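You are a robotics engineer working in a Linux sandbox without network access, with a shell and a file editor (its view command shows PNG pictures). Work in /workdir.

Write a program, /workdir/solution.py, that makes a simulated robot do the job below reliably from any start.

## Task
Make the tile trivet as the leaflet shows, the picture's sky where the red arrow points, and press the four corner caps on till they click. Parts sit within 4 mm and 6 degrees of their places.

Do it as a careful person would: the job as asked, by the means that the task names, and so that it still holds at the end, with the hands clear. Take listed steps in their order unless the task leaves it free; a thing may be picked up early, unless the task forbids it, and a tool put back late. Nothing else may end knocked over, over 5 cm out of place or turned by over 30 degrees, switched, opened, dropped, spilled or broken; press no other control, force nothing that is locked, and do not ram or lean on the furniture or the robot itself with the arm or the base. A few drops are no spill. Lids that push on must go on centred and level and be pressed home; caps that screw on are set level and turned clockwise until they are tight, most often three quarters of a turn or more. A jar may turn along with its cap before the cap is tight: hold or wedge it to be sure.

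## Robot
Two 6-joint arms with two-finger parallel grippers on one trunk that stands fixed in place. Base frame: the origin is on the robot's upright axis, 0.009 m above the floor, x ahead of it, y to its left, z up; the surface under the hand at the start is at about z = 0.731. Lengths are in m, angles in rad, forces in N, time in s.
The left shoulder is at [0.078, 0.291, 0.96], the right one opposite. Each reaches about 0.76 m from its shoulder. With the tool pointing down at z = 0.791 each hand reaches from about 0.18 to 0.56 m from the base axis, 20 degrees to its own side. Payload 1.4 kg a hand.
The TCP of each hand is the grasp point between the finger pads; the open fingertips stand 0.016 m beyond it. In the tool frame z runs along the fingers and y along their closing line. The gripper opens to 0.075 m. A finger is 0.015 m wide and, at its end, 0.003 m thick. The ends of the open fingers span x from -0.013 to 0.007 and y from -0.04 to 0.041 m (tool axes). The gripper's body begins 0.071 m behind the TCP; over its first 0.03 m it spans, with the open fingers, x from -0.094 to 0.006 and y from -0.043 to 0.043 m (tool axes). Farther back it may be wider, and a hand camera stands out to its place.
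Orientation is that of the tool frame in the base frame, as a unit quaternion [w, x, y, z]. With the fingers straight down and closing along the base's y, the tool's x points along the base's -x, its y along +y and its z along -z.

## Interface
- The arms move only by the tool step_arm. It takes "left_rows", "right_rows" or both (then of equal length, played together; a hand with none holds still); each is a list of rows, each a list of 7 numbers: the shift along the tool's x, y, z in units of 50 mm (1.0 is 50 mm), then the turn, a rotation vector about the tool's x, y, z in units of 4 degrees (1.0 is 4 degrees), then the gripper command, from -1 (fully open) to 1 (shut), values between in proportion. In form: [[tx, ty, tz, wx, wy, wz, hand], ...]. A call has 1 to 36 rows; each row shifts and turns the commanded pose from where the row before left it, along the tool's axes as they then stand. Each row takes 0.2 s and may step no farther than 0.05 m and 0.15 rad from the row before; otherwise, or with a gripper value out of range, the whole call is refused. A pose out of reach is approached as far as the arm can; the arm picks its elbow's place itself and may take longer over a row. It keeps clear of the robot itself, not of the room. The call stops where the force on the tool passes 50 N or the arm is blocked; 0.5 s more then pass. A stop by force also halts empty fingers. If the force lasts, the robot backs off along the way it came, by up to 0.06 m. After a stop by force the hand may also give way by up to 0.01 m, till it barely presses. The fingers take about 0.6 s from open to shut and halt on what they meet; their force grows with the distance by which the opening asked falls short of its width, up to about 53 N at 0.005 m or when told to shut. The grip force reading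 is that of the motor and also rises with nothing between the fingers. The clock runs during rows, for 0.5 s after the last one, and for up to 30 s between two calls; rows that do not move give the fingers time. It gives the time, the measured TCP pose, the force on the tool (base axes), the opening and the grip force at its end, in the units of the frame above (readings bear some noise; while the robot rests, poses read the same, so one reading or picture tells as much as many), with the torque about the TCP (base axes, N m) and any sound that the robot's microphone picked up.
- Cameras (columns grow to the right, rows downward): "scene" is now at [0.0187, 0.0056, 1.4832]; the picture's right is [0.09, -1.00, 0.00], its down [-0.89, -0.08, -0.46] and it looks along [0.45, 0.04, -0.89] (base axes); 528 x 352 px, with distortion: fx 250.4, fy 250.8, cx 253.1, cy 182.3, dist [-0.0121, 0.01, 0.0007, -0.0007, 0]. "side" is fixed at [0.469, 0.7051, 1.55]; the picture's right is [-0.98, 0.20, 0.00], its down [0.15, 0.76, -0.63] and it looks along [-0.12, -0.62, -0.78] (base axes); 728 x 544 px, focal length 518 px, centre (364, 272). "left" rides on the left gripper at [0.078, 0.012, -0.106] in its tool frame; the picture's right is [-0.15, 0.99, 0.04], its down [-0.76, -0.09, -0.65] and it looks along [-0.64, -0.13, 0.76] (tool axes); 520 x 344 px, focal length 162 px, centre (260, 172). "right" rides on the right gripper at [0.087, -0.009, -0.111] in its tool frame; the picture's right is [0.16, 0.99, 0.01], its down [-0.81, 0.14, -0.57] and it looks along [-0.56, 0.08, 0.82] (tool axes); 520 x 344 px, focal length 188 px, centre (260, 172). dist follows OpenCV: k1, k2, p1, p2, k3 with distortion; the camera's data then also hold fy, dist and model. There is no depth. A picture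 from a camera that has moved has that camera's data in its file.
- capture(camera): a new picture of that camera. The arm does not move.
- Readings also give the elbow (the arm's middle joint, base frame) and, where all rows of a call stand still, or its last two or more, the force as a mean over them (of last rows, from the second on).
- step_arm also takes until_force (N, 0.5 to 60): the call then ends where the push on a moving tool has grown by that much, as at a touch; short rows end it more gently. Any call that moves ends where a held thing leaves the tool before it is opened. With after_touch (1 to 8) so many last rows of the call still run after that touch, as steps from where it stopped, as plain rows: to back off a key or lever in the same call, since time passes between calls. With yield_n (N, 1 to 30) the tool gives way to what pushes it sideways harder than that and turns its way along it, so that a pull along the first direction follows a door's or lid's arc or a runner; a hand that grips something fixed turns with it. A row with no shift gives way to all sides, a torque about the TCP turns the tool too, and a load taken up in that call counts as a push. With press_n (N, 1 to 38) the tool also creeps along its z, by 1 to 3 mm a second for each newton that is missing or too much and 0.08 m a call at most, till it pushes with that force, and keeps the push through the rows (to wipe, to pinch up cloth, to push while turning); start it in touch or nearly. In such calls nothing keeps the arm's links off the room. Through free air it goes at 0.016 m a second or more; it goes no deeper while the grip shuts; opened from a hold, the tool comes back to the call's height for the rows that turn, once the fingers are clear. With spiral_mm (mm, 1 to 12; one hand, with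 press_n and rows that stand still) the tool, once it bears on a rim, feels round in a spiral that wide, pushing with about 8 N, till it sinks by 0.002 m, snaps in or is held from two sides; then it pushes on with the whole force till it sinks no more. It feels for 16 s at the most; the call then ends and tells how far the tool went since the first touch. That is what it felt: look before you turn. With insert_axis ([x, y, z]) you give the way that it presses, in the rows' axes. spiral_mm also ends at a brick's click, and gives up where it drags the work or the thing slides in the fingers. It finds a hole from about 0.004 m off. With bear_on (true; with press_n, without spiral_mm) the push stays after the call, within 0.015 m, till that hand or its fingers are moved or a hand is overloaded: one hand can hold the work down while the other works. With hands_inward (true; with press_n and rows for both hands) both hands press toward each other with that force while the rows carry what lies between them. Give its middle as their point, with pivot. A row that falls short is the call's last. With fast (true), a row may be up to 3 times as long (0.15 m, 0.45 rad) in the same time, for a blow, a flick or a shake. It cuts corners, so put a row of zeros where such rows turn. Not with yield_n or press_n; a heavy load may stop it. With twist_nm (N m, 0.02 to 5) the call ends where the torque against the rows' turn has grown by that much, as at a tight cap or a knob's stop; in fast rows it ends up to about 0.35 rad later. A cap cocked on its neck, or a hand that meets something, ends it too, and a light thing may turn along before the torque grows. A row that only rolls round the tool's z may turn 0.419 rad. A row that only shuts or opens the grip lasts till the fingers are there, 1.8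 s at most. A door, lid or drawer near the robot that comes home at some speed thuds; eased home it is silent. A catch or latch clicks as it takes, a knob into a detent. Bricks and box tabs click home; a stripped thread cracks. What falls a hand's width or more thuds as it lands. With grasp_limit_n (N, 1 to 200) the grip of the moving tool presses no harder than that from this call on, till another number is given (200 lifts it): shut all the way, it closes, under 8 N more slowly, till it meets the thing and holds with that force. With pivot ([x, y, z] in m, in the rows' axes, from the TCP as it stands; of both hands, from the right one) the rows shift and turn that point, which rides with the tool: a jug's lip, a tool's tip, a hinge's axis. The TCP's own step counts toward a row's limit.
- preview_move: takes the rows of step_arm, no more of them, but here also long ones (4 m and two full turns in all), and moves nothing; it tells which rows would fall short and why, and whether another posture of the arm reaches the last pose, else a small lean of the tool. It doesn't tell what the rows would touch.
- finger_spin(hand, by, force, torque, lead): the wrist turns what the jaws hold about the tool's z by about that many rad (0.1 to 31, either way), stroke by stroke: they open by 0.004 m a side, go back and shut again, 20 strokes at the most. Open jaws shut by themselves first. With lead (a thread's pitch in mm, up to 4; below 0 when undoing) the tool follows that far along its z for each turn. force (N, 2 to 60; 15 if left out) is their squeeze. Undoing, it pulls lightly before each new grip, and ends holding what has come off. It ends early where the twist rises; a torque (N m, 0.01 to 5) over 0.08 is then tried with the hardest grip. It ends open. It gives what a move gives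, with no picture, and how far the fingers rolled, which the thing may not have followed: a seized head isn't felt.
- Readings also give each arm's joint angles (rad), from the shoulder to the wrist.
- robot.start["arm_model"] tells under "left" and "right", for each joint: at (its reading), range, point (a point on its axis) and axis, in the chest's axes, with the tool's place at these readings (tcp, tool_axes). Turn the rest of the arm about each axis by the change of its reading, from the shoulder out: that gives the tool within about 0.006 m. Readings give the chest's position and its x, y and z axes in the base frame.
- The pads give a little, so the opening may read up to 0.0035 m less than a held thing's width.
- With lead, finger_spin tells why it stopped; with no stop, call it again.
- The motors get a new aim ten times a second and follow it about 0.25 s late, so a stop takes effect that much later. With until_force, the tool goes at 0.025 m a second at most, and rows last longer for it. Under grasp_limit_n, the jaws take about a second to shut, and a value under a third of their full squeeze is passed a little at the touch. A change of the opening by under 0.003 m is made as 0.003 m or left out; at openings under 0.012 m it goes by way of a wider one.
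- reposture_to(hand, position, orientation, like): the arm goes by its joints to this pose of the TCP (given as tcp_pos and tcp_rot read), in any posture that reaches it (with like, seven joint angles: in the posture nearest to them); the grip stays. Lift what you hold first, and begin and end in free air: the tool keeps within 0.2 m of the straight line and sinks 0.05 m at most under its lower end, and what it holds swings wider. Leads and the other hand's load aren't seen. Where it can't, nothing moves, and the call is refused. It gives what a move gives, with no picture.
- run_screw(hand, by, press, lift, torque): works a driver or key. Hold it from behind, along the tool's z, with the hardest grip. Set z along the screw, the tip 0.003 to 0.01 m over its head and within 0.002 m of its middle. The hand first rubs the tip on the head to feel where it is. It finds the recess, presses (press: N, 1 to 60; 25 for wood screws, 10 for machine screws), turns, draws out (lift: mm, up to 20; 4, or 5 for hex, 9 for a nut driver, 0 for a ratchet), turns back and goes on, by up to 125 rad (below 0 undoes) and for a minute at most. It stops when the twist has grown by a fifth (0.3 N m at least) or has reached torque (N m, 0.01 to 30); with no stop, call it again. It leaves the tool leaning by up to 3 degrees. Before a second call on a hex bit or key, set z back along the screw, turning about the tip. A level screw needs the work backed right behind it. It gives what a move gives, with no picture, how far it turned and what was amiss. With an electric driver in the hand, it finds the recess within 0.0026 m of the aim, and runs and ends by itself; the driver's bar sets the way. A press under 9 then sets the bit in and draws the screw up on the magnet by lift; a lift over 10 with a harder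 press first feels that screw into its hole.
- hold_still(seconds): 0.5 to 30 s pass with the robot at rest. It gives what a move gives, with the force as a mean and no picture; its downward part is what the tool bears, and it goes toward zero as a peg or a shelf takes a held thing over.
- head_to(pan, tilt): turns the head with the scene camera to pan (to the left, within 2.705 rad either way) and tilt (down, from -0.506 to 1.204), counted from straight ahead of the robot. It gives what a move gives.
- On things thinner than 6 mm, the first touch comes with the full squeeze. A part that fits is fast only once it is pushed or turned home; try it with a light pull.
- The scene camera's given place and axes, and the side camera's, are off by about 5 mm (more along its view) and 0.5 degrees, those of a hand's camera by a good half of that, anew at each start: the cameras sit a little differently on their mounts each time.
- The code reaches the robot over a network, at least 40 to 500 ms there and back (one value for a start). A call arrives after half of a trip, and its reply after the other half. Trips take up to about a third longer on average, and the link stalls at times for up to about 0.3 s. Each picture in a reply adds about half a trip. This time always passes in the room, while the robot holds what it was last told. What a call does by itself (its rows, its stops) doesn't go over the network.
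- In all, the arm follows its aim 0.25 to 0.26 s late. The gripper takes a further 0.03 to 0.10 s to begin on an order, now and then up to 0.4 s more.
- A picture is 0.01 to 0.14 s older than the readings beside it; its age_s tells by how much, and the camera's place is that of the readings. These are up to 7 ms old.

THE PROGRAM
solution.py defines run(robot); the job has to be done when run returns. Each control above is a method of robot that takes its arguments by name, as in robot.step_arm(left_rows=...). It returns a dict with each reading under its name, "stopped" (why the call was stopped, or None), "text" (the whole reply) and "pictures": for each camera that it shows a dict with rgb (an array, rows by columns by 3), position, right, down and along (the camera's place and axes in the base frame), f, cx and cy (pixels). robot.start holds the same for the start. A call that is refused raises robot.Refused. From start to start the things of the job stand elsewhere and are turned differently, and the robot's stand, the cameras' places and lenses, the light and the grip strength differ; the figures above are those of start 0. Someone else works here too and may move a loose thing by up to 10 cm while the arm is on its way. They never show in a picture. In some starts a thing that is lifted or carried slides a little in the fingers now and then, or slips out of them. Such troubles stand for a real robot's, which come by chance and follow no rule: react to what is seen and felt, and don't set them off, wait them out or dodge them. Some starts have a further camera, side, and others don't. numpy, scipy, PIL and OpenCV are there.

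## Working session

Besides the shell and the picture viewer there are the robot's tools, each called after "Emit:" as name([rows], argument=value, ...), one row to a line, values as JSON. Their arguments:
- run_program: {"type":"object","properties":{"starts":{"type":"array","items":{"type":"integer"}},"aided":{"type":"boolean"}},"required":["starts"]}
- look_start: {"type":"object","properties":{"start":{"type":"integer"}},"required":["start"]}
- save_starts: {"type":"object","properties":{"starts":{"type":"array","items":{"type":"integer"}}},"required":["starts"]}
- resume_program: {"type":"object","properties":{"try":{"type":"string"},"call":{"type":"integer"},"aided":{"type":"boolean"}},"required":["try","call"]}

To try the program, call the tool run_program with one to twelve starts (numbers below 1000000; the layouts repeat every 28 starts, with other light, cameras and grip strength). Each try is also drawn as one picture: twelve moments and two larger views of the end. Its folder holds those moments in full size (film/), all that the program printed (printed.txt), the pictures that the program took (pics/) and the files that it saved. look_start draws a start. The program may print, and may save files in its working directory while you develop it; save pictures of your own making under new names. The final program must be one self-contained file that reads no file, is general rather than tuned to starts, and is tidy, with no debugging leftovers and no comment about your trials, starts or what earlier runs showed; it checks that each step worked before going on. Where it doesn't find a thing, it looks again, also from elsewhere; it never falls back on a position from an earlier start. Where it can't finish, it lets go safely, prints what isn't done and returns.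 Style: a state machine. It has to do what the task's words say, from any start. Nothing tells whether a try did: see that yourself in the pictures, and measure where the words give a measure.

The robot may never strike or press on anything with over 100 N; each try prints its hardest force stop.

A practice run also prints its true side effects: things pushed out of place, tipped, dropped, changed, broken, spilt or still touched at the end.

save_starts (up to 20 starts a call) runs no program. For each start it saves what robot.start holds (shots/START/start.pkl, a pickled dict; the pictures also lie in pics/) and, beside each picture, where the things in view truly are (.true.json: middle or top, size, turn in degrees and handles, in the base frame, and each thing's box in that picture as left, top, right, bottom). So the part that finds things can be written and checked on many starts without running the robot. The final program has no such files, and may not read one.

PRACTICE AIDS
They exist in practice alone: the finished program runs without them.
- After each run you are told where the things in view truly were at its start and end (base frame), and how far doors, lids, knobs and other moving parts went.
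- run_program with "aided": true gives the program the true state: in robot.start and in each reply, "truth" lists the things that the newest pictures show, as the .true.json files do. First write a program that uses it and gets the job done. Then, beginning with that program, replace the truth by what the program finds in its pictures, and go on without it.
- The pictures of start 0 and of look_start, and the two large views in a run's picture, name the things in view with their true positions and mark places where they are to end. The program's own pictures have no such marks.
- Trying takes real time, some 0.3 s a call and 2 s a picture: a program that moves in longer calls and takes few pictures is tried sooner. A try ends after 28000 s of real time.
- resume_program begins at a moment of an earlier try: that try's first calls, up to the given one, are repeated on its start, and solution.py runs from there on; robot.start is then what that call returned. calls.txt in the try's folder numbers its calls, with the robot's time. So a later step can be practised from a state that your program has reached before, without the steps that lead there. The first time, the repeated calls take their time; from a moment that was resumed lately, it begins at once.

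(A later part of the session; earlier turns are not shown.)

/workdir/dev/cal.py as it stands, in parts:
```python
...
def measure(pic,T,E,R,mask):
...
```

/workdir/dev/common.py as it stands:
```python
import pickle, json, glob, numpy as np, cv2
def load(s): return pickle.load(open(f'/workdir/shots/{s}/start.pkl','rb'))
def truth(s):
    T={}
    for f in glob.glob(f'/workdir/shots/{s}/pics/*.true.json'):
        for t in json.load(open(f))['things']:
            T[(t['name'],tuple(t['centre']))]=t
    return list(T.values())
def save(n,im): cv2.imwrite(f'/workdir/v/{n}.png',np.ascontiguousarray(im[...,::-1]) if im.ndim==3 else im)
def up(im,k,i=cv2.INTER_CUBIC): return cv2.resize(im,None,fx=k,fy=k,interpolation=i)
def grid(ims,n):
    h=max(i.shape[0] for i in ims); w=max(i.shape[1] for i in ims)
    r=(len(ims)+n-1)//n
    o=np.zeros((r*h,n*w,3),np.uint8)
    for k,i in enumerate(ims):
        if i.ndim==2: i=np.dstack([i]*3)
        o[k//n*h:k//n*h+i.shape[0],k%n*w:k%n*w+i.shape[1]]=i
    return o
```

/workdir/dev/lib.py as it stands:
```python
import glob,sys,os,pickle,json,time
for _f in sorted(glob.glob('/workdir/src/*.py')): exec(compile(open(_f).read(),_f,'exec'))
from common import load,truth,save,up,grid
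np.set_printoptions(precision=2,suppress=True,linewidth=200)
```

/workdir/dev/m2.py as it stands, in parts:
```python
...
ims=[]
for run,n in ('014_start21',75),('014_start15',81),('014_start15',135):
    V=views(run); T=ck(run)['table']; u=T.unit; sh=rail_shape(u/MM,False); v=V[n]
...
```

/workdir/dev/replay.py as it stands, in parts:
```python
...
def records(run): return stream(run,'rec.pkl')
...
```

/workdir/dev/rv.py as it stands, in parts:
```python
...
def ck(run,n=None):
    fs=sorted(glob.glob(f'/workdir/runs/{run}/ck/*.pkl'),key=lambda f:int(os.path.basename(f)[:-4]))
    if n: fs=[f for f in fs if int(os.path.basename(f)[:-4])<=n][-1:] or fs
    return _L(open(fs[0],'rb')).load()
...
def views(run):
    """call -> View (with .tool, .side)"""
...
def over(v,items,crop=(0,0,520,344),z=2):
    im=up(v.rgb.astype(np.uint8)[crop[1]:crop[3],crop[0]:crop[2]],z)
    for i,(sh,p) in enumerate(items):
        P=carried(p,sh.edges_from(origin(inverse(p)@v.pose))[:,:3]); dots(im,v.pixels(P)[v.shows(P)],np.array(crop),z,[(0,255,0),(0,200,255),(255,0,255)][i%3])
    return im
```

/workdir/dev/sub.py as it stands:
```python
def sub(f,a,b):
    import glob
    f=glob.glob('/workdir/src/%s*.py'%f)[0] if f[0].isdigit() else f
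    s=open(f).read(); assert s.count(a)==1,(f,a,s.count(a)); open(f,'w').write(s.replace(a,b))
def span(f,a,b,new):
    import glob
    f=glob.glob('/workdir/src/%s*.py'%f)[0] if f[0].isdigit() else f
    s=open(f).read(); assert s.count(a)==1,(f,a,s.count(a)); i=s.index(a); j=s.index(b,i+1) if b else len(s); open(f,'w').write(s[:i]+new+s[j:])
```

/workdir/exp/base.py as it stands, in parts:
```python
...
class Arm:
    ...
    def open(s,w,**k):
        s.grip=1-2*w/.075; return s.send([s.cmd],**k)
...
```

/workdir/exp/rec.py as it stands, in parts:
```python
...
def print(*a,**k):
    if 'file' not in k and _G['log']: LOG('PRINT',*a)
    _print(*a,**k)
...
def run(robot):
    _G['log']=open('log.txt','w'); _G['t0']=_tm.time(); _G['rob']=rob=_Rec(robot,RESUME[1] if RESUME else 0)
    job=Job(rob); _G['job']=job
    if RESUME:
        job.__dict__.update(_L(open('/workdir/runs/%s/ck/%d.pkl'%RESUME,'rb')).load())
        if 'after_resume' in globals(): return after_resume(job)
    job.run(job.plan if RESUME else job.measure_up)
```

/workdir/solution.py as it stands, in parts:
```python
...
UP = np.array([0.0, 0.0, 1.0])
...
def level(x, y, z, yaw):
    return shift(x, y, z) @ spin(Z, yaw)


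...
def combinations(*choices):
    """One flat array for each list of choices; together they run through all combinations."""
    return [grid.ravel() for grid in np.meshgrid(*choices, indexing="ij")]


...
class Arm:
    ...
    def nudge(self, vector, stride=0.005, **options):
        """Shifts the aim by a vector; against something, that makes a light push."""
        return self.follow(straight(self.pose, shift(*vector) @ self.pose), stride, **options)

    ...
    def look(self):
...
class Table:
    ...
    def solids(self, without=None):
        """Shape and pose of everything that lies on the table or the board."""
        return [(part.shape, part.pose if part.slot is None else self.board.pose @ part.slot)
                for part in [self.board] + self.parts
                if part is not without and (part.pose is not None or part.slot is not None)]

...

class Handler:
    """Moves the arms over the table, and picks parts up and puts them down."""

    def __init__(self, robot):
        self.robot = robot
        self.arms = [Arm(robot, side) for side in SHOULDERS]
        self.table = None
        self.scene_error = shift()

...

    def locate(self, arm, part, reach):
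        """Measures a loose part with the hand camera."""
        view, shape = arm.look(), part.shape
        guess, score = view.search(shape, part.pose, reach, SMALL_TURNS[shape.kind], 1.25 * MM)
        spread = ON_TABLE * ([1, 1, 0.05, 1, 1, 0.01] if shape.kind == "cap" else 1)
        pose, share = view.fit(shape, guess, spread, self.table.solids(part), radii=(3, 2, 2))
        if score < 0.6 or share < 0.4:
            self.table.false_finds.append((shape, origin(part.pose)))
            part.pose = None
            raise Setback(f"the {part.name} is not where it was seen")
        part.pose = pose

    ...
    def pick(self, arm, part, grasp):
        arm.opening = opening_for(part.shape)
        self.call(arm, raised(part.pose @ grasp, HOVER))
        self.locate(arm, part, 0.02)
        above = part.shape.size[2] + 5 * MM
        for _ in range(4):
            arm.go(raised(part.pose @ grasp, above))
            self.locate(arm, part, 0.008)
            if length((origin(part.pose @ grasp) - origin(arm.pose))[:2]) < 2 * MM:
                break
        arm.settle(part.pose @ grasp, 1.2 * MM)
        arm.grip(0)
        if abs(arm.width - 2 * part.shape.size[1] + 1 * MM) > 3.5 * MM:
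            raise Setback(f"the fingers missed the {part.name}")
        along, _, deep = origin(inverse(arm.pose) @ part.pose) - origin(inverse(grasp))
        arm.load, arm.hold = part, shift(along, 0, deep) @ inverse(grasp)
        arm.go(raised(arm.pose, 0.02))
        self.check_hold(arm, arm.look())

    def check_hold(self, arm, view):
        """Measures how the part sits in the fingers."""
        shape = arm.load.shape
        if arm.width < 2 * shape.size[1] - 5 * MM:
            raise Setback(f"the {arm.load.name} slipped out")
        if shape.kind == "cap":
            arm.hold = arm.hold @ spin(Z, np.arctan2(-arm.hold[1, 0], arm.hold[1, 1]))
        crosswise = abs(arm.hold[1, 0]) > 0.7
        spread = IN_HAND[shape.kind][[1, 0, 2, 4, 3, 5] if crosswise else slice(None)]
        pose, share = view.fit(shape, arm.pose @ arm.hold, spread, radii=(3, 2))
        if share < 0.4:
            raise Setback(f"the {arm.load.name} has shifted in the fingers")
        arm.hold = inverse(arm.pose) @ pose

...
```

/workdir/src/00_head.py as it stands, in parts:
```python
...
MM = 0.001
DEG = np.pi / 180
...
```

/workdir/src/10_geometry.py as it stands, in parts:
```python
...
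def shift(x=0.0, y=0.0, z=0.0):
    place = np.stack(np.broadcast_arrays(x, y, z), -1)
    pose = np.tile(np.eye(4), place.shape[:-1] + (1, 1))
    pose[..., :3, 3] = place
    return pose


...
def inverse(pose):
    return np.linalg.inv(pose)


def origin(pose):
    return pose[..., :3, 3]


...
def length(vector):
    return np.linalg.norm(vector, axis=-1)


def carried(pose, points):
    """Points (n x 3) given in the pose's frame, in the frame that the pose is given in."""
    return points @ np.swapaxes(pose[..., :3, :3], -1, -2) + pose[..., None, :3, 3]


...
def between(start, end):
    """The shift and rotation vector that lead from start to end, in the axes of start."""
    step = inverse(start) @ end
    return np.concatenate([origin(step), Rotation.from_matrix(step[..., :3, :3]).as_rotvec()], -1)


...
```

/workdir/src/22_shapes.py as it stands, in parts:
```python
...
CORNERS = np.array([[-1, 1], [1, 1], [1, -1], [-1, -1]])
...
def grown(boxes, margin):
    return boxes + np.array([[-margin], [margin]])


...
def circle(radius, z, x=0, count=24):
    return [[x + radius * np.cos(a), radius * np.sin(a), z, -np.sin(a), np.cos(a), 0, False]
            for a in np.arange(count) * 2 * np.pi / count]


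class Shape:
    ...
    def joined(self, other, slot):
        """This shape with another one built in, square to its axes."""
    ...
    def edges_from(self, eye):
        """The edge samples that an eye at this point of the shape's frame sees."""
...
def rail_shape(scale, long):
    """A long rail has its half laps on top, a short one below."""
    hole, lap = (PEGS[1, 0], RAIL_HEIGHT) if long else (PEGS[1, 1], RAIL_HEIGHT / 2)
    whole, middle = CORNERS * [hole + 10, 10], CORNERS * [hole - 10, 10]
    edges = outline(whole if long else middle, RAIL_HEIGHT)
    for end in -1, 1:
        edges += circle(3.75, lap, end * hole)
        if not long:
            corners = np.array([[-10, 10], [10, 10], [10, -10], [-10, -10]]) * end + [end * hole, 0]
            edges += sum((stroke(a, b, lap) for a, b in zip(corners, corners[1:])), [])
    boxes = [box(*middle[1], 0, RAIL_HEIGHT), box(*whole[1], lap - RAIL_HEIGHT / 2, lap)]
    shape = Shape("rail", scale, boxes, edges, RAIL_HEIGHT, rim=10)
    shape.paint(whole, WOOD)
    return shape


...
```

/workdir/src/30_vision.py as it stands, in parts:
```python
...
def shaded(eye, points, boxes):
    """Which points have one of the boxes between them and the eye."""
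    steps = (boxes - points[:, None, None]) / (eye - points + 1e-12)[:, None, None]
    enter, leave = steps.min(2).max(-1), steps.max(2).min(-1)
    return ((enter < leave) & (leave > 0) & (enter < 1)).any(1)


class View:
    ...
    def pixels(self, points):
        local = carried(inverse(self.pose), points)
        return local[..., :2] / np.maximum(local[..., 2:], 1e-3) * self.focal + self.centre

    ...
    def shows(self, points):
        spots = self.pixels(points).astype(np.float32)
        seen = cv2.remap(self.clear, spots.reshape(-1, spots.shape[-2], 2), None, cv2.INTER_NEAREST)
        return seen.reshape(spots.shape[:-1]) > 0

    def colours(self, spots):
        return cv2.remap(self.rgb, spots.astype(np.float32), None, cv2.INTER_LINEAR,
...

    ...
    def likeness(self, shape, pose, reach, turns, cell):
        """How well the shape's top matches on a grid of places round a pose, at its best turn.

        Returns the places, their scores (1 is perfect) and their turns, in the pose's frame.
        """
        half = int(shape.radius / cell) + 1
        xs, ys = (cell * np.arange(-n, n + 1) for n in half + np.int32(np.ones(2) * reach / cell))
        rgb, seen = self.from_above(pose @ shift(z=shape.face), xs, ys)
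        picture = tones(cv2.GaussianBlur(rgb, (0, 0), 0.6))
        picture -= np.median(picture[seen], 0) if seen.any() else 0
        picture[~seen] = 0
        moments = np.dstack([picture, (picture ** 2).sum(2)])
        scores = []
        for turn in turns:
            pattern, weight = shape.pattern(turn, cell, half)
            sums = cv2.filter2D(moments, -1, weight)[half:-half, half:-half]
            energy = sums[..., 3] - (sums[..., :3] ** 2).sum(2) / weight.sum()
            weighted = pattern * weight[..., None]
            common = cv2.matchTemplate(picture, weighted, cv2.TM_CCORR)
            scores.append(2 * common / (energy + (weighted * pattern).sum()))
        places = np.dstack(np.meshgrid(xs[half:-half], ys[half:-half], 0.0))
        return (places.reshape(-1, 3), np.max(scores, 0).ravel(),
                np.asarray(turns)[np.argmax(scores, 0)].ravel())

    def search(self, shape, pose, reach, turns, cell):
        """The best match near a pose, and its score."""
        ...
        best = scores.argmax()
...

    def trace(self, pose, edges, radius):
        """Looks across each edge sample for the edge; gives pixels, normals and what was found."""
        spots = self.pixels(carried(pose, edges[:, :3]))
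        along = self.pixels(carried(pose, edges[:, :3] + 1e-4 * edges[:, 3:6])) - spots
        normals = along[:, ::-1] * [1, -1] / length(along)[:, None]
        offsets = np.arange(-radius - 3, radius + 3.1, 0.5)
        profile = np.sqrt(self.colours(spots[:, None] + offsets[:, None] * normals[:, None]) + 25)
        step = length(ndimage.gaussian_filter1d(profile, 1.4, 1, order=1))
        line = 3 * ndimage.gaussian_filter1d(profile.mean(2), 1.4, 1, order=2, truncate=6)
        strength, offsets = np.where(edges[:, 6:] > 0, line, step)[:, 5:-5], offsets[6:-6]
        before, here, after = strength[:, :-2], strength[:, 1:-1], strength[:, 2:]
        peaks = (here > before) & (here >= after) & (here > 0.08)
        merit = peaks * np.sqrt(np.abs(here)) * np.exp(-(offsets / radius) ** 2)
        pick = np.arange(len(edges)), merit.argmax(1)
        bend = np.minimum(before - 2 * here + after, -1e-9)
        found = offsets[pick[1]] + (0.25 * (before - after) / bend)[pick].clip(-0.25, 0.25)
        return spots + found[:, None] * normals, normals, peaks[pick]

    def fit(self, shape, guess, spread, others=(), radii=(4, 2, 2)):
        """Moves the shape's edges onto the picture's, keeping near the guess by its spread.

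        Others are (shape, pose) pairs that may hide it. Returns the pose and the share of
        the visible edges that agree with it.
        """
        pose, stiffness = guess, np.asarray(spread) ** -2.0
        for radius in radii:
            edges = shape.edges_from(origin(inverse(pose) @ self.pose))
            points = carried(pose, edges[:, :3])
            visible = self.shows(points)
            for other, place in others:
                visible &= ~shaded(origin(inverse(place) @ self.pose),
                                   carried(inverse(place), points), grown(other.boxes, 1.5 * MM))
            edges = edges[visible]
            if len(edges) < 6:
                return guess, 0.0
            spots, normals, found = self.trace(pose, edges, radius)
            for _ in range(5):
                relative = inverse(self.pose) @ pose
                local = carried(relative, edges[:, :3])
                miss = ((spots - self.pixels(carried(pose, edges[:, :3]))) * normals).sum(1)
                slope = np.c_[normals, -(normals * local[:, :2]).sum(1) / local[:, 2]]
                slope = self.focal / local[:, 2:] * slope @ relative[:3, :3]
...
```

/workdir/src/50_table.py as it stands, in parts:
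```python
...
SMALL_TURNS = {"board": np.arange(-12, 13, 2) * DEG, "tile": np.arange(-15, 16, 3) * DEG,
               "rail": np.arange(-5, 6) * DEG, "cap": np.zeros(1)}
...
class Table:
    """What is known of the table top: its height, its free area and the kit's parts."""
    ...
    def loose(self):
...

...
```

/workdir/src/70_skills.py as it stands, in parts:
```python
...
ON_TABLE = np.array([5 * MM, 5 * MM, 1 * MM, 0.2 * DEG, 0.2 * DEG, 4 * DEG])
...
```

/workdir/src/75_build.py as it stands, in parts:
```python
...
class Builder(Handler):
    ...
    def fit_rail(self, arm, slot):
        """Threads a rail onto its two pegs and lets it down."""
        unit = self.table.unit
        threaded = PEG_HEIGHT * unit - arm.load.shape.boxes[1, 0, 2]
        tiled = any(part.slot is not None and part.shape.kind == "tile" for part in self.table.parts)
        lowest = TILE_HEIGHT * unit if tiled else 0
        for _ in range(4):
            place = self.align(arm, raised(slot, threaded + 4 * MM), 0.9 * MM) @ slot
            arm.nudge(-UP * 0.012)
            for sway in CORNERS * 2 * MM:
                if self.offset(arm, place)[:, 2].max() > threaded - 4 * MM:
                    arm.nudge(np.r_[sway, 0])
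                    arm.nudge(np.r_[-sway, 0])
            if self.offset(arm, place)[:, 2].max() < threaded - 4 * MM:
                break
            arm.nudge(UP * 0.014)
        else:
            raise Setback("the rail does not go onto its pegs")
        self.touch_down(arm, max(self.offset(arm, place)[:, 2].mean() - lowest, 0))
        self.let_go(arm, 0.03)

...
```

View /workdir/v/a.png

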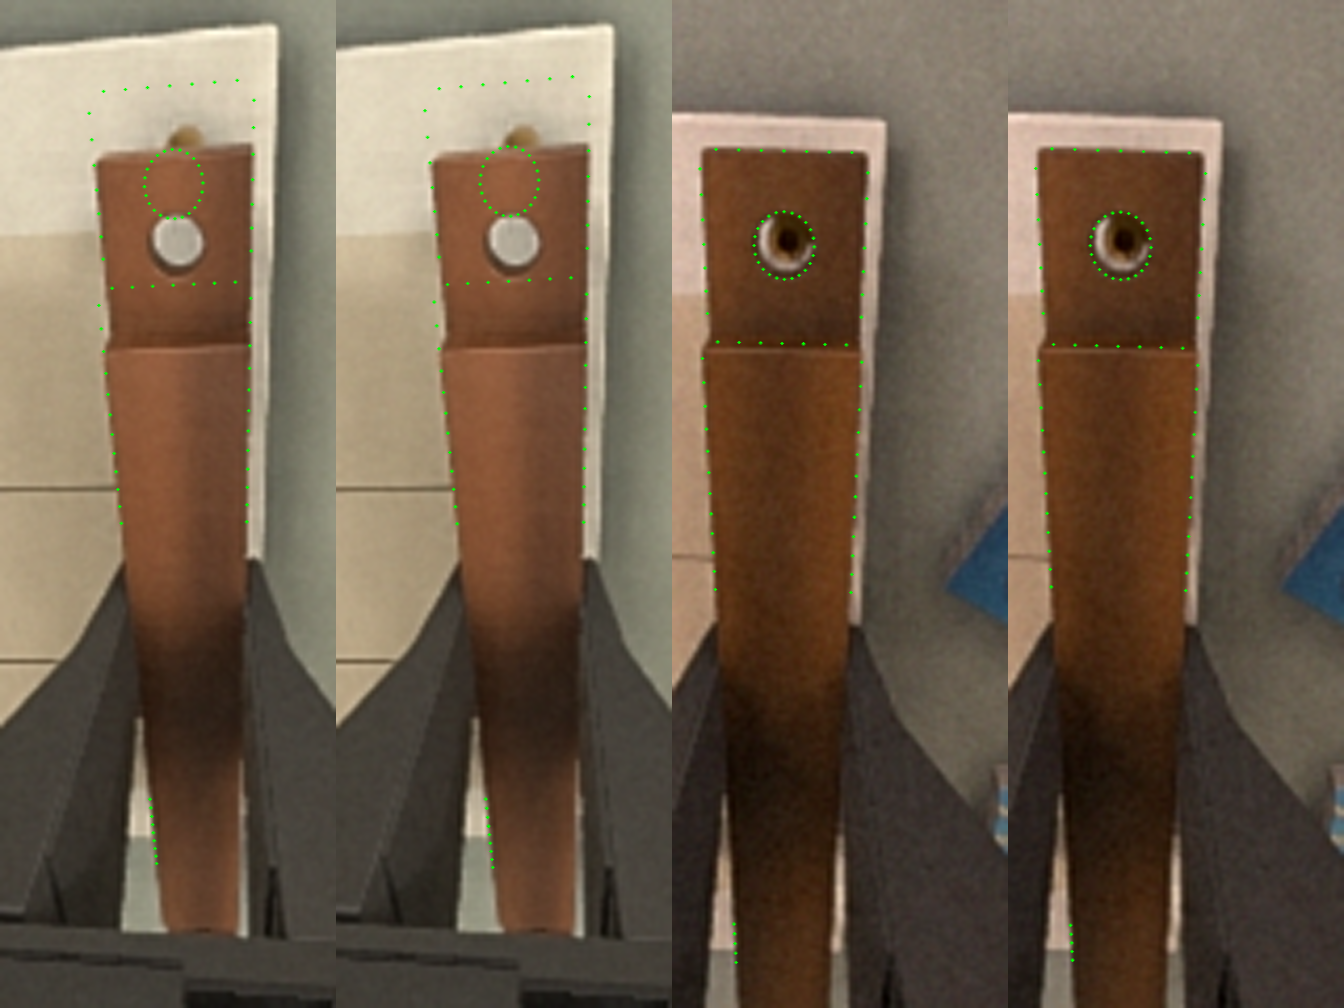

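```bash
cd /workdir/dev && python - <<'E'
from sub import *
span('30','        picture -= np.median(picture[seen], 0)','        places = np.dstack','''        seen = np.float32(seen)[..., None]
        picture *= seen

        def total(layers, kernel):
            return cv2.filter2D(layers, -1, kernel)[half:-half, half:-half]

        scores = []
        for turn in turns:
            pattern, weight = shape.pattern(turn, cell, half)
            weighted = pattern * weight[..., None]
            power = (weighted * pattern).sum(2)
            sums = total(np.dstack([picture, (picture ** 2).sum(2), seen]), weight)
            mine, area = sums[..., :3], sums[..., 4] + 1e-3
            its = np.dstack([total(seen, layer) for layer in cv2.split(weighted)])
            common = cv2.matchTemplate(picture, weighted, cv2.TM_CCORR) - (mine * its).sum(2) / area
            my_energy = sums[..., 3] - (mine ** 2).sum(2) / area
            its_energy = total(seen, power) - (its ** 2).sum(2) / area
            scores.append(2 * common / (my_energy + 0.7 * its_energy + 0.3 * power.sum()))
''')
span('30','    def trace(self','        offsets = np.arange(-radius','''    def visible_edges(self, shape, pose, others=()):
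        """The edge samples in sight; others are (shape, pose) pairs that may hide some."""
        edges = shape.edges_from(origin(inverse(pose) @ self.pose))
        points = carried(pose, edges[:, :3])
        visible = self.shows(points)
        for other, place in others:
            visible &= ~shaded(origin(inverse(place) @ self.pose),
                               carried(inverse(place), points), grown(other.boxes, 1.5 * MM))
        return edges[visible]

    def project(self, pose, edges):
        """The pixel of each edge sample and the direction across the edge there."""
        spots = self.pixels(carried(pose, edges[:, :3]))
        along = self.pixels(carried(pose, edges[:, :3] + 1e-4 * edges[:, 3:6])) - spots
        return spots, along[..., ::-1] * [1, -1] / length(along)[..., None]

    def choose(self, shape, poses):
        """Of poses close together, the one whose edges lie on the strongest contrasts."""
        edges = self.visible_edges(shape, poses[len(poses) // 2])
        if not len(edges):
            return poses[len(poses) // 2]
        spots, normals = self.project(poses, edges)
        one, other = (np.sqrt(self.colours(spots + side * normals) + 25) for side in (-1, 1))
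        return poses[np.tanh(length(one - other) / 2).sum(1).argmax()]

    def trace(self, pose, edges, radius):
        """Looks across each edge sample for the edge; gives pixels, normals and what was found."""
        spots, normals = self.project(pose, edges)
''')
span('30','            edges = shape.edges_from(origin(inverse(pose) @ self.pose))\n            points','            if len(edges) < 6','''            edges = self.visible_edges(shape, pose, others)
''')
sub('30','''        Others are (shape, pose) pairs that may hide it. Returns the pose and the share of
        the visible edges that agree with it.
''','''        Returns the pose and the share of the visible edges that agree with it.
''')
sub('22','whole, middle = CORNERS * [hole + 10, 10], CORNERS * [hole - 10, 10]','whole, middle = CORNERS * [hole + 10, 9.8], CORNERS * [hole - 10.3, 9.8]')
sub('22','circle(3.75, lap, end * hole)','circle(3.4, lap, end * hole)')
sub('22','np.array([[-10, 10], [10, 10], [10, -10], [-10, -10]]) * end','CORNERS * [10, 9.8] * end')
sub('/workdir/exp/rec.py',"        if 'after_resume'","""        T=job.table; N=Table(T.arms,T.unit/MM,T.board.pose); T.board.shape=N.board.shape
        for p,q in zip(T.parts,N.parts):
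            p.shape=q.shape
            for k,v in q.__dict__.items(): p.__dict__.setdefault(k,v)
            if p.slot is not None: T.board.shape=T.board.shape.joined(p.shape,p.slot)
        for k,v in N.__dict__.items(): T.__dict__.setdefault(k,v)
        if 'after_resume'""")
E
cat > m3.py <<'E'
from rv import *
U=np.repeat([MM,DEG],3); ims=[]
for run,ns in ('014_start15',(62,64,66,94,96,114,118,145,147)),('014_start21',(60,62,64)):
    V=views(run)
    for n in ns:
        if n not in V: continue
        v=V[n]; T=ck(run,n)['table']; p=min((p for p in T.loose() if p.shape.kind=='rail'),key=lambda p:length(origin(p.pose)-origin(v.tool)))
        sh=rail_shape(T.unit/MM,'long' in p.name); t=time.time()
        g,s0=v.search(sh,p.pose,.045,SMALL_TURNS['rail'],2*MM); t=time.time()-t
        g1,s=v.fit(sh,g,ON_TABLE,radii=(3,2))
        g2=v.choose(sh,g1@shift(np.arange(-20,21)*.5*MM)); g3,s2=v.fit(sh,g2,ON_TABLE,radii=(2,1.5))
        print(n,round(t,2),round(s0,2),(between(p.pose,g)/U)[[0,1,5]],(between(g,g1)/U)[0].round(1),(between(g,g2)/U)[0].round(1),between(g,g3)/U,round(s2,2),origin(g3)[:2]/MM)
        ims.append(over(v,[(sh,g3)],(215,10,315,200),2.2))
save('a',grid(ims,6))
E
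python m3.py
```

```text
62 0.21 0.79 [ 4. -2. -0.] -0.9 -5.4 [-5.05  1.11  0.26  0.02 -0.28  0.11] 0.98 [266.24 -10.13]
64 0.2 0.75 [-0. -4. -0.] 0.0 0.0 [ 0.08  1.39  1.58 -0.01 -0.03  0.4 ] 0.97 [268.12  -9.3 ]
66 0.19 0.73 [-0. -4. -0.] -0.4 -0.4 [-0.42  1.38  0.99  0.   -0.01 -1.12] 0.44 [268.05  -9.79]
94 0.2 0.7 [-10.  -0.  -2.] -0.4 6.6 [ 6.63 -1.34  0.44 -0.01  0.13  0.56] 0.94 [208.08 -51.8 ]
96 0.2 0.7 [-10.  -0.  -2.] -0.5 7.0 [ 6.7  -1.13  0.15  0.01  0.16  0.4 ] 0.89 [207.89 -51.68]
114 0.19 0.84 [-6. -2.  0.] -1.2 5.8 [ 5.61  0.13 -0.61 -0.02  0.07 -0.71] 0.95 [239.17 -34.51]
118 0.19 0.8 [-0. -4. -1.] -0.4 -0.4 [-0.48  2.    0.68 -0.01  0.12  0.26] 0.86 [239.29 -34.57]
145 0.25 0.85 [ 0. -8. -0.] -0.9 -0.9 [-0.85  1.42  1.41 -0.01 -0.06  0.06] 0.98 [ 446.58 -610.8 ]
147 0.25 0.75 [ 0. -8. -0.] -0.6 -1.1 [-0.72  1.07  0.95 -0.01 -0.05  0.08] 0.98 [ 446.93 -610.92]
```

View /workdir/v/a.png

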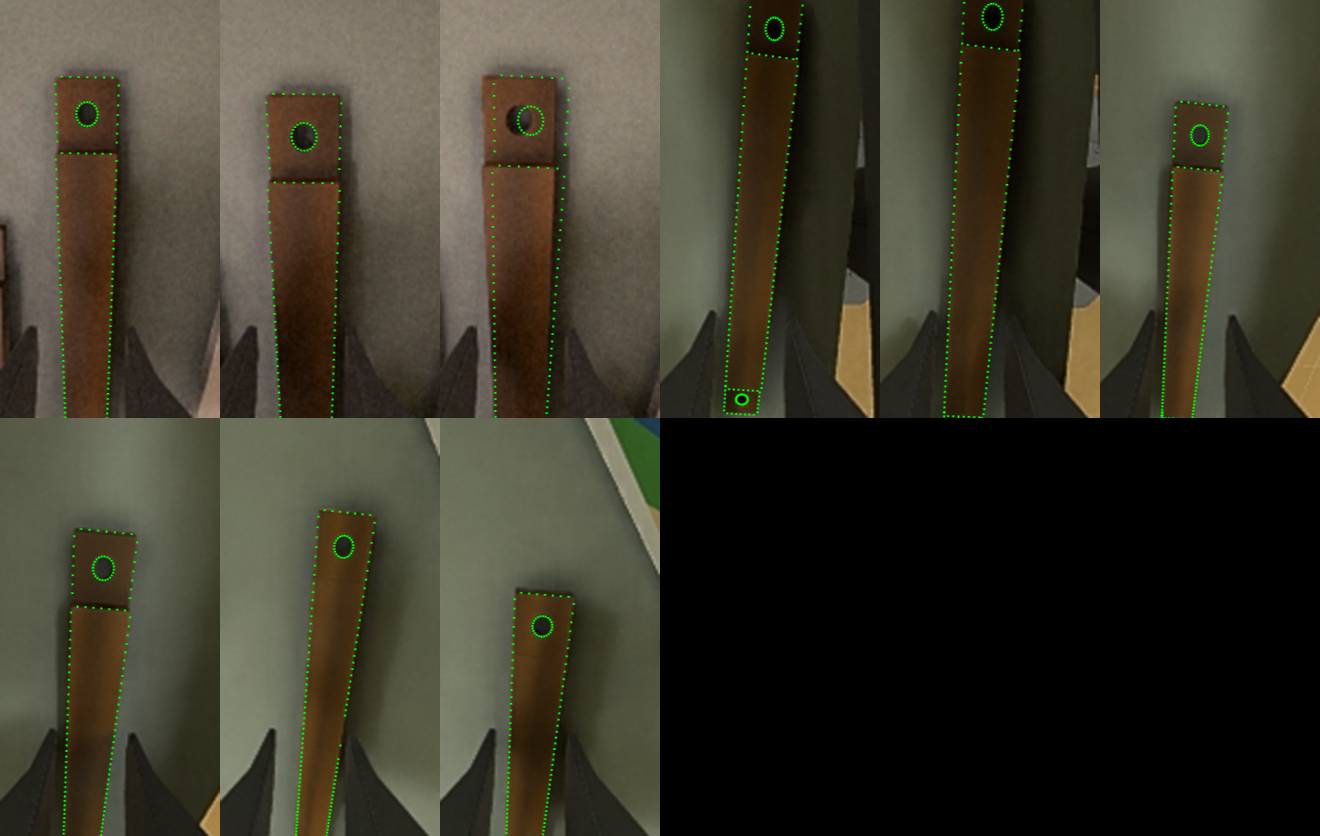

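```bash
cd /workdir/dev && python - <<'E'
from sub import *
span('70','    def locate(self','        if score < 0.6','''    def locate(self, arm, part, reach):
        """Measures a loose part with the hand camera."""
        view, shape = arm.look(), part.shape
        guess, score = view.search(shape, part.pose, reach, SMALL_TURNS[shape.kind], 1.5 * MM)
        pose, share = measure(view, shape, guess, self.table.solids(part))
''')
sub('70','''class Handler:''','''def measure(view, shape, guess, others=()):
    """The pose of a part that lies within some millimetres of the guess, and how well it fits."""
    along = 10 if shape.kind == "rail" else 3
    x, y, turn = combinations(np.arange(-along, along + 1) * MM, np.arange(-3, 4) * MM,
                              np.arange(-2, 3) * MM / max(shape.size[0], 0.04))
    spread = ON_TABLE * ([1, 1, 0.05, 1, 1, 0.01] if shape.kind == "cap" else 1)
    return view.fit(shape, view.choose(shape, guess @ level(x, y, 0, turn)), spread, others, (2, 1.5))


class Handler:''')
sub('70','self.locate(arm, part, 0.02)','self.locate(arm, part, 0.025)')
span('70','        pose, share = view.fit(shape, arm.pose @ arm.hold','        if share < 0.4','''        slides = shift(*combinations(np.arange(-0.012, 0.0121, MM), [-MM, 0, MM]))
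        slides = slides[length(origin(slides)) < shape.size[0] / 3]
        pose, share = view.fit(shape, view.choose(shape, arm.pose @ slides @ arm.hold), spread,
                               radii=(2, 1.5))
''')
sub('75','arm.nudge(-UP * 0.012)','arm.nudge(-UP * 0.015, 0.004)')
s=open('/workdir/src/75_build.py').read().replace('threaded - 4 * MM','threaded - 5 * MM'); open('/workdir/src/75_build.py','w').write(s)
E
cd ..; cat > build.py <<'E'
import glob,sys
parts=[open(f).read().strip('\n') for f in sorted(glob.glob('/workdir/src/*.py'))]
for n in sys.argv[1:]:
    parts.append("RESUME=('%s',%s)"%tuple(n.split(':')) if ':' in n else open(f'/workdir/exp/{n}.py').read())
open('/workdir/solution.py','w').write('\n\n\n'.join(parts)+'\n')
compile(open('/workdir/solution.py').read(),'solution.py','exec')
E
cat > lg <<'E'
#!/bin/bash
# lg RUN from to [grep]
awk -v a=${2:-0} -v b=${3:-99999} '$1>=a && $1<=b' /workdir/runs/$1*/log.txt | sed 's/  */ /g; s/\[ /[/g; s/ \]/]/g; s/-0\.\([] ]\)/0\1/g; s/\.\([] ]\)/\1/g' | grep -E "${4:-.}" | cut -c1-200
E
chmod +x lg; python build.py rec 014_start15:143; sed -n 140,145p runs/014_start15/calls.txt | cut -c1-100
```

```text
140 199.8 s step_arm
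141 199.8 s capture
142 203.1 s step_arm
143 203.2 s capture
144 206.8 s step_arm
145 206.8 s capture
```

Emit:
resume_program(try="014_start15", call=143, aided=true)

```text
start 15: the program ran to its end; ended at 606 s after 301 calls; force stops 0; side effects: none; picture: runs/015_start15/film.png
truly, at the start (base frame, m): trivet board middle [0.407, -0.103, 0.762], turned -104.0 degrees; short rail middle [0.206, -0.053, 0.75], turned 75.0 degrees; long rail middle [0.317, 0.242, 0.75], turned 86.0 degrees; short rail middle [0.265, -0.014, 0.75], turned -100.0 degrees; long rail middle [0.429, -0.62, 0.75], turned 49.0 degrees; sun tile middle [0.517, 0.069, 0.748], turned 79.0 degrees; cloud tile middle [0.428, 0.25, 0.748], turned -122.0 degrees; balloon tile middle [0.544, -0.175, 0.748], turned 67.0 degrees; birds tile middle [0.446, 0.16, 0.748], turned -118.0 degrees; peak tile middle [0.18, -0.285, 0.748], turned 75.0 degrees; ridge tile middle [0.323, -0.506, 0.748], turned -96.0 degrees; basket tile middle [0.439, -0.386, 0.748], turned -132.0 degrees; house tile middle [0.302, -0.372, 0.748], turned -147.0 degrees; swan tile middle [0.425, 0.078, 0.748], turned -43.0 degrees; boat tile middle [0.62, 0.145, 0.748], turned 178.0 degrees; fir tile middle [0.491, -0.301, 0.748], turned 60.0 degrees
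truly, at the end (base frame, m): trivet board middle [0.408, -0.127, 0.762], turned -109.0 degrees; short rail middle [0.371, -0.234, 0.765], turned -19.0 degrees; long rail middle [0.317, 0.242, 0.75], turned 86.0 degrees; short rail middle [0.445, -0.019, 0.765], turned -19.0 degrees; long rail middle [0.491, -0.155, 0.765], turned -109.0 degrees; sun tile middle [0.482, -0.07, 0.763], turned -109.0 degrees; cloud tile middle [0.466, -0.118, 0.763], turned -109.0 degrees; balloon tile middle [0.45, -0.166, 0.763], turned -109.0 degrees; birds tile middle [0.433, -0.217, 0.763], turned -109.0 degrees; peak tile middle [0.18, -0.285, 0.748], turned 75.0 degrees; ridge tile middle [0.323, -0.506, 0.748], turned -96.0 degrees; basket tile middle [0.439, -0.386, 0.748], turned -132.0 degrees; house tile middle [0.302, -0.372, 0.748], turned -147.0 degrees; swan tile middle [0.38, 0.071, 0.748], turned -74.0 degrees; boat tile middle [0.62, 0.145, 0.748], turned 178.0 degrees; fir tile middle [0.491, -0.301, 0.748], turned 60.0 degrees
long rail [-0.4  0.7 -0.6  0.   0.1 -0. ] 0.87
tile 1 of row 1 [0.5 0.5 1.5 0.  0.1 0.4] 0.98
tile 2 of row 1 [ 0.2  0.8  0.6  0.  -0.1 -0.3] 0.81
tile 3 of row 1 [-1.7 -0.2  1.5  0.   0.  -0.9] 0.8
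tile 4 of row 1 [ 0.   0.9  0.4  0.  -0.1 -0.3] 0.87
Setback: the tile 1 of row 2 is not where it was seen
Setback: the tile 1 of row 2 is not where it was seen
Setback: the tile 1 of row 2 is not where it was seen
Setback: the tile 1 of row 2 is not where it was seen
Setback: the tile 1 of row 2 is not where it was seen
Setback: the tile 1 of row 2 is not where it was seen
Setback: the tile 1 of row 2 is not where it was seen
Setback: the tile 1 of row 2 is not where it was seen
```

```bash
cd /workdir; ./lg 015 0 9999 'STATE|PRINT|!!' | grep -v -E 'STATE (plan|survey|recover)' | head -40; ./lg 015 170 400 'nudge|offset|STATE build|push_tile|let_go|grip' | head -90
```

```text
143 STATE fetch long rail t=0 real=0
143 STATE carry 0.3 right long rail [442 -606] -> [496.3 -113.9] tilt 0.0
153 STATE build long rail t=213 real=8
173 PRINT long rail [-0.4 0.7 -0.6 0 0.1 0] 0.87
175 STATE fetch tile 1 of row 1 t=241 real=35
175 STATE carry 0.51 left tile 1 of row 1 [517 79] -> [477.4 -31.1] tilt 0.0
188 STATE build tile 1 of row 1 t=258 real=46
221 PRINT tile 1 of row 1 [0.5 0.5 1.5 0 0.1 0.4] 0.98
223 STATE fetch tile 2 of row 1 t=297 real=86
223 STATE carry 4.59 left tile 2 of row 1 [422 258] -> [280 60] tilt 0.0
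231 STATE move_over tile 2 of row 1 t=309 real=95
240 STATE fetch tile 2 of row 1 t=326 real=108
240 STATE carry 0.05 right tile 2 of row 1 [281.1 59.8] -> [468.6 -108.9] tilt 0.0
248 STATE build tile 2 of row 1 t=337 real=115
272 PRINT tile 2 of row 1 [0.2 0.8 0.6 0 -0.1 -0.3] 0.81
274 STATE fetch tile 3 of row 1 t=365 real=141
274 STATE carry 4.7 right tile 3 of row 1 [552.8 -163.1] -> [560 -200] tilt 10.0
287 STATE move_over tile 3 of row 1 t=380 real=151
299 STATE fetch tile 3 of row 1 t=395 real=163
299 STATE carry 0.05 right tile 3 of row 1 [559.8 -197] -> [453.5 -157.7] tilt 0.0
308 STATE build tile 3 of row 1 t=406 real=170
344 PRINT tile 3 of row 1 [-1.7 -0.2 1.5 0 0 -0.9] 0.8
346 STATE fetch tile 4 of row 1 t=448 real=207
346 STATE carry 4.49 left tile 4 of row 1 [442.1 170.1] -> [280 60] tilt 0.0
357 STATE move_over tile 4 of row 1 t=463 real=216
366 STATE fetch tile 4 of row 1 t=477 real=227
366 STATE carry 0.05 right tile 4 of row 1 [280 59.4] -> [438.3 -206.4] tilt 0.0
374 STATE build tile 4 of row 1 t=490 real=235
398 PRINT tile 4 of row 1 [0 0.9 0.4 0 -0.1 -0.3] 0.87
400 STATE fetch tile 1 of row 2 t=521 real=263
400 STATE carry 5.34 right tile 1 of row 2 [207 -285] -> [280 -280] tilt -30.0
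402 PRINT Setback: the tile 1 of row 2 is not where it was seen
406 STATE fetch tile 1 of row 2 t=531 real=271
406 STATE carry 5.35 right tile 1 of row 2 [206 -273] -> [280 -280] tilt -30.0
408 PRINT Setback: the tile 1 of row 2 is not where it was seen
412 STATE fetch tile 1 of row 2 t=542 real=279
412 STATE carry 5.35 right tile 1 of row 2 [203.5 -299.4] -> [280 -280] tilt -30.0
414 PRINT Setback: the tile 1 of row 2 is not where it was seen
418 STATE fetch tile 1 of row 2 t=552 real=286
418 STATE carry 5.43 right tile 1 of row 2 [187 -351] -> [280 -280] tilt -30.0
170 grip 26.3 26.2 [0.7 0.4 0.1]
186 grip 0.0 49.6 [-0.8 -0.5 -1.2]
188 STATE build tile 1 of row 1 t=258 real=46
206 nudge [2.7 8.6 0] -> [0.5 4.9 -0.2] [0.1 0.3 0.4] [1.3 -3 0.5]
207 nudge [0 0 -3] -> [-0.1 -0.3 0.3] [0.3 0.2 0.2] [3.9 -3.4 0.5]
208 nudge [0 0 -2] -> [-0.5 0.1 -1.5] [-0.4 0 -0.3] [-4.2 1.9 0.9]
209 nudge [0 0 -2] -> [0.2 -0.3 0.3] [0.1 0.1 0] [1.2 -0.8 5.6]
209 offset [-0.3 -13.5 1.1 -0.3 -13.6 1.7]
209 let_go
210 grip 55.6 55.6 [-0.7 1 -1.1]
212 push_tile
218 nudge [26.3 -8.2 0] -> [22.8 -4 -1.9] [-1.1 -0.3 0] [-5.1 2.8 -0.4]
219 nudge [-10.5 3.3 0] -> [-6.7 1.3 -1.8] [0.7 0.2 -0.2] [1.3 -1.3 -0.2]
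229 grip 0.0 49.6 [-0.2 0.4 -0.1]
235 nudge [0 0 -5] -> [0 0.1 -3.4] [0.1 0.1 0] [-0.9 -0.8 2.2]
236 nudge [0 0 -2] -> [0 0 0] [0 0 0] [0.6 0.3 1.7]
236 let_go
237 grip 55.6 55.6 [0.5 -0.7 -0.2]
246 grip 0.0 49.6 [-0.6 0.4 0.1]
248 STATE build tile 2 of row 1 t=337 real=115
260 nudge [2.7 8.6 0] -> [1 4.2 -1.7] [-0.3 0.2 -0.1] [-1.8 -1.9 -0.5]
261 nudge [0 0 -3] -> [0.5 0.3 -0.7] [0 0 0] [-0.7 -2.2 0.8]
262 nudge [0 0 -2] -> [0 0 -0.1] [0 0 0] [-1.4 -1.6 1.7]
262 offset [-0.6 -12.4 -0.2 -0.6 -12.5 0.2]
262 let_go
263 grip 55.6 55.6 [0.8 0.6 -2]
264 push_tile
269 nudge [25.2 -7.8 0] -> [22.5 -8.6 -1] [-0.3 0.3 0.6] [-2.4 -1.3 0]
270 nudge [-10.5 3.3 0] -> [-8.4 3.7 -1.4] [0.1 0.1 -0.2] [1 0.1 0.2]
285 grip 0.0 49.5 [-0.5 -0.1 0.9]
292 nudge [0 0 -5] -> [0.3 0.7 -2.1] [0 0 0] [-1.1 0 1]
293 nudge [0 0 -2] -> [0 0.3 0] [0 -0.1 -0.1] [-0.5 0.1 0.5]
293 let_go
294 grip 55.5 55.5 [1.1 0.2 -1.1]
306 grip 0.0 49.6 [-0.2 -0.2 -1.2]
308 STATE build tile 3 of row 1 t=406 real=170
322 nudge [2.7 8.6 0] -> [0.3 5.2 1.3] [-0.5 0.2 0] [-2 -1.3 -0.7]
323 nudge [0 0 -3] -> [-0.2 0 -1.5] [-0.1 0.1 0] [0.2 -1.9 -0.4]
324 nudge [0 0 -2] -> [0.2 -0.2 0] [0.1 0.1 0] [-0.4 -0.5 2.5]
324 offset [-0.9 -13.3 1.2 -0.9 -13.4 1.6]
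324 let_go
325 grip 55.6 55.6 [0.4 2.5 -1.6]
327 push_tile
334 nudge [26.1 -8.1 0] -> [23.8 -8.2 1.4] [-0.2 0.4 0.1] [-1.5 0.2 0.8]
335 nudge [-10.5 3.3 0] -> [-6.6 4 -0.5] [0.3 -0.2 0.2] [0.6 1.1 -0.3]
336 push_tile
341 nudge [4.2 13.4 0] -> [2.2 11.3 -1.3] [0.6 0.4 0.1] [-1.7 -1 0.4]
342 nudge [-3.3 -10.5 0] -> [-1.4 -8.5 -1.5] [-0.2 0.1 0] [0.9 0.3 -1.3]
355 grip 0.0 49.6 [-0.9 -0.2 -0.6]
361 nudge [0 0 -5] -> [-0.1 0.1 -3.2] [0 0 -0.1] [-0.2 -0.9 1.8]
362 nudge [0 0 -2] -> [0 0 -0.1] [0 0 0.1] [0.2 -0.2 1.9]
362 let_go
363 grip 55.6 55.6 [0.3 -0.2 -3.2]
372 grip 0.0 49.6 [0 -0.5 -1.1]
374 STATE build tile 4 of row 1 t=490 real=235
382 nudge [-2.7 -8.6 0] -> [-1 -7.5 -0.4] [0.3 -0.4 -0.2] [0.8 2.1 -0.7]
383 nudge [15.3 -4.8 0] -> [13.8 -4.4 -0.5] [0 0 0.3] [-1.4 0.4 -0.3]
383 offset [6.7 15.8 2.7 6.7 15.7 2.1]
384 nudge [25.9 -8.1 0.1] -> [26.5 -8.4 -0.5] [-0.1 0.1 0] [-2.4 -0.4 -0.7]
385 nudge [0 0 -3] -> [0.2 -0.1 -0.1] [0.2 0 0.1] [-0.2 0 3.2]
386 nudge [0 0 -2] -> [0 0.4 0.1] [0 -0.2 -0.1] [-0.1 -0.6 2.4]
386 offset [2.4 -12.4 2.2 2.4 -12.5 1.6]
386 let_go
387 grip 55.6 55.6 [-0.9 -1.2 -2.1]
388 push_tile
395 nudge [25.2 -7.9 0] -> [21 -7.2 0.1] [-0.6 0.3 0] [-1.7 0.8 -0.1]
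396 nudge [-10.5 3.3 0] -> [-6.8 3.2 0.6] [0.1 0 0] [-0.4 0.1 -0.5]
```

```bash
cd /workdir/dev && cat > tr.py <<'E'
"""tr.py RUN: when things moved (from truth), and final offsets on the board"""
from lib import *
from replay import records
names='sun cloud balloon birds peak ridge basket house swan boat fir path'.split()
last={}; want=sys.argv[2:] or ['board']
for n,name,k,r in records(sys.argv[1]):
    tr=r.get('truth') or []
    if isinstance(tr,dict): tr=tr.get('things') or sum((v['things'] if isinstance(v,dict) else v for v in tr.values()),[])
    for t in tr:
        s=np.r_[np.array(t['centre'])*1000,t['yaw'],t.get('tilt',0)]
        if any(w in t['name'] for w in want) and (t['name'] not in last or np.abs(s-last[t['name']]).max()>.5): print(n,t['name'],s)
        last[t['name']]=s
E
python tr.py 015 board swan; ../lg 015 188 221 | cut -c1-120; python replay.py 015 0,0,528,352,1.3,2 -400 402 221 398
```

```text
143 trivet board [ 407. -103.  762. -104.    0.]
143 swan tile [425.  78. 748. -43.   0.]
189 trivet board [ 408. -127.  762. -109.    0.]
189 swan tile [380.  71. 748. -74.   0.]
188 fit tile [-0.1 0 0 0 -0.1 0] 0.87
188 STATE build tile 1 of row 1 t=258 real=46
188 travel left [475.5 -39.6 809.4] [-0.6 1.2 0.6 1.3 0 1.9]
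189 lay_tile
189 align
190 fit tile [-0.3 0 0.5 0 1.5 0] 0.91
190 fit board [-0.7 0.6 -0.1 0 0 0] 0.16
190 search board [22 10 -6] 0.64
190 fit board [-0.9 -1.2 0.9 0.5 -0.1 1.6] 0.85
191 go [-4.5 -26.1 -14.9] left [1.4 -0.9 -0.1] [0.7 -0.5 0.6]
192 fit tile [-0.2 0 0.3 0 0.9 0] 0.97
192 fit board [2.6 -1.1 0.5 0.4 -0.2 -0.4] 0.88
193 go [0.9 -3.6 -0.8] left [9.5 -5.6 14.2] [2.5 0.9 -0.3]
194 fit tile [0.1 0 0.3 0 0.8 -0.2] 1.0
194 fit board [-0.2 -0.6 0.1 0.4 0 0] 0.9
195 go [10 -5.4 13.8] left [-1 1 -1.6] [-0.3 0.1 -0.1]
196 fit tile [0 0 -0.1 0 -0.4 0.2] 0.94
196 fit board [-0.2 1.8 1.3 0.5 0 0.1] 0.9
196 align
197 fit tile [0.1 0.2 0 0 -0.2 0.1] 0.97
197 fit board [0 -0.1 1.2 0.5 0 0] 0.89
198 go [0.4 0.7 -16.8] left [-1.3 0 0.8] [0.2 0.1 0.1]
199 fit tile [0.3 0 0.3 0 1 -0.2] 1.0
199 fit board [-0.1 0.4 0.6 0.5 0 -0.1] 0.91
200 go [-1.9 -0.2 0] left [0.8 -0.9 -0.9] [0 0 0]
201 fit tile [0.1 0 0.1 0 0.2 -0.1] 1.0
201 fit board [0.1 -2.3 0.6 0.5 -0.1 0] 0.91
202 go [-0.8 -1.4 -0.9] left [-1.9 -0.6 -2.1] [-0.3 0 0]
203 fit tile [0.2 0 0 0 -0.1 0] 0.97
203 fit board [1.1 -0.2 0.8 0.6 -0.1 -0.1] 0.89
204 go [-1.9 -0.6 -1.9] left [-1.3 -0.9 -0.6] [-0.4 -0.1 0.3]
205 fit tile [0.2 0 0 0 0.1 -0.1] 1.0
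205 fit board [-0.9 0.5 1.3 0.6 -0.1 0.1] 0.91
206 nudge [2.7 8.6 0] -> [0.5 4.9 -0.2] [0.1 0.3 0.4] [1.3 -3 0.5]
206 touch_down
207 nudge [0 0 -3] -> [-0.1 -0.3 0.3] [0.3 0.2 0.2] [3.9 -3.4 0.5]
208 nudge [0 0 -2] -> [-0.5 0.1 -1.5] [-0.4 0 -0.3] [-4.2 1.9 0.9]
209 nudge [0 0 -2] -> [0.2 -0.3 0.3] [0.1 0.1 0] [1.2 -0.8 5.6]
209 offset [-0.3 -13.5 1.1 -0.3 -13.6 1.7]
209 let_go
210 grip 55.6 55.6 [-0.7 1 -1.1]
211 go [0 0 20] left [-1.2 0.2 4.5] [-0.2 0.2 0.3]
212 go [-1.2 0.2 4.5] left [-0.2 -0.3 0.6] [-0.2 0.1 0.2]
212 push_tile
212 fingers_to
212 travel left [436.6 -46.1 797.3] [-0.7 1.1 1 1.1 0 1.9]
214 fit board [-0.5 -0.4 0.3 0.4 0.1 0.1] 0.85
215 go [-0.7 0.7 -6.4] left [1 -0.5 0.6] [-0.1 0.2 -0.2]
216 go [1 -0.5 -13.4] left [-0.5 1.7 -2.9] [-0.3 -0.2 0]
217 go [-0.5 1.7 -2.9] left [-0.4 0.8 -0.5] [-0.1 -0.1 -0.1]
218 nudge [26.3 -8.2 0] -> [22.8 -4 -1.9] [-1.1 -0.3 0] [-5.1 2.8 -0.4]
219 nudge [-10.5 3.3 0] -> [-6.7 1.3 -1.8] [0.7 0.2 -0.2] [1.3 -1.3 -0.2]
220 go [0 0 25] left [1.1 0.7 1.1] [0.1 0.1 -0.3]
221 fit board [0.1 0.3 1.1 0.5 0.1 -0.1] 0.87
221 fit tile [0.5 0.5 1.5 0 0.1 0.4] 0.98
221 PRINT tile 1 of row 1 [0.5 0.5 1.5 0 0.1 0.4] 0.98
221 STATE survey tile 2 of row 1 t=292 real=81
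221 travel left [200 560 976] [1 0.3 1.5 1.3 0 0]
```

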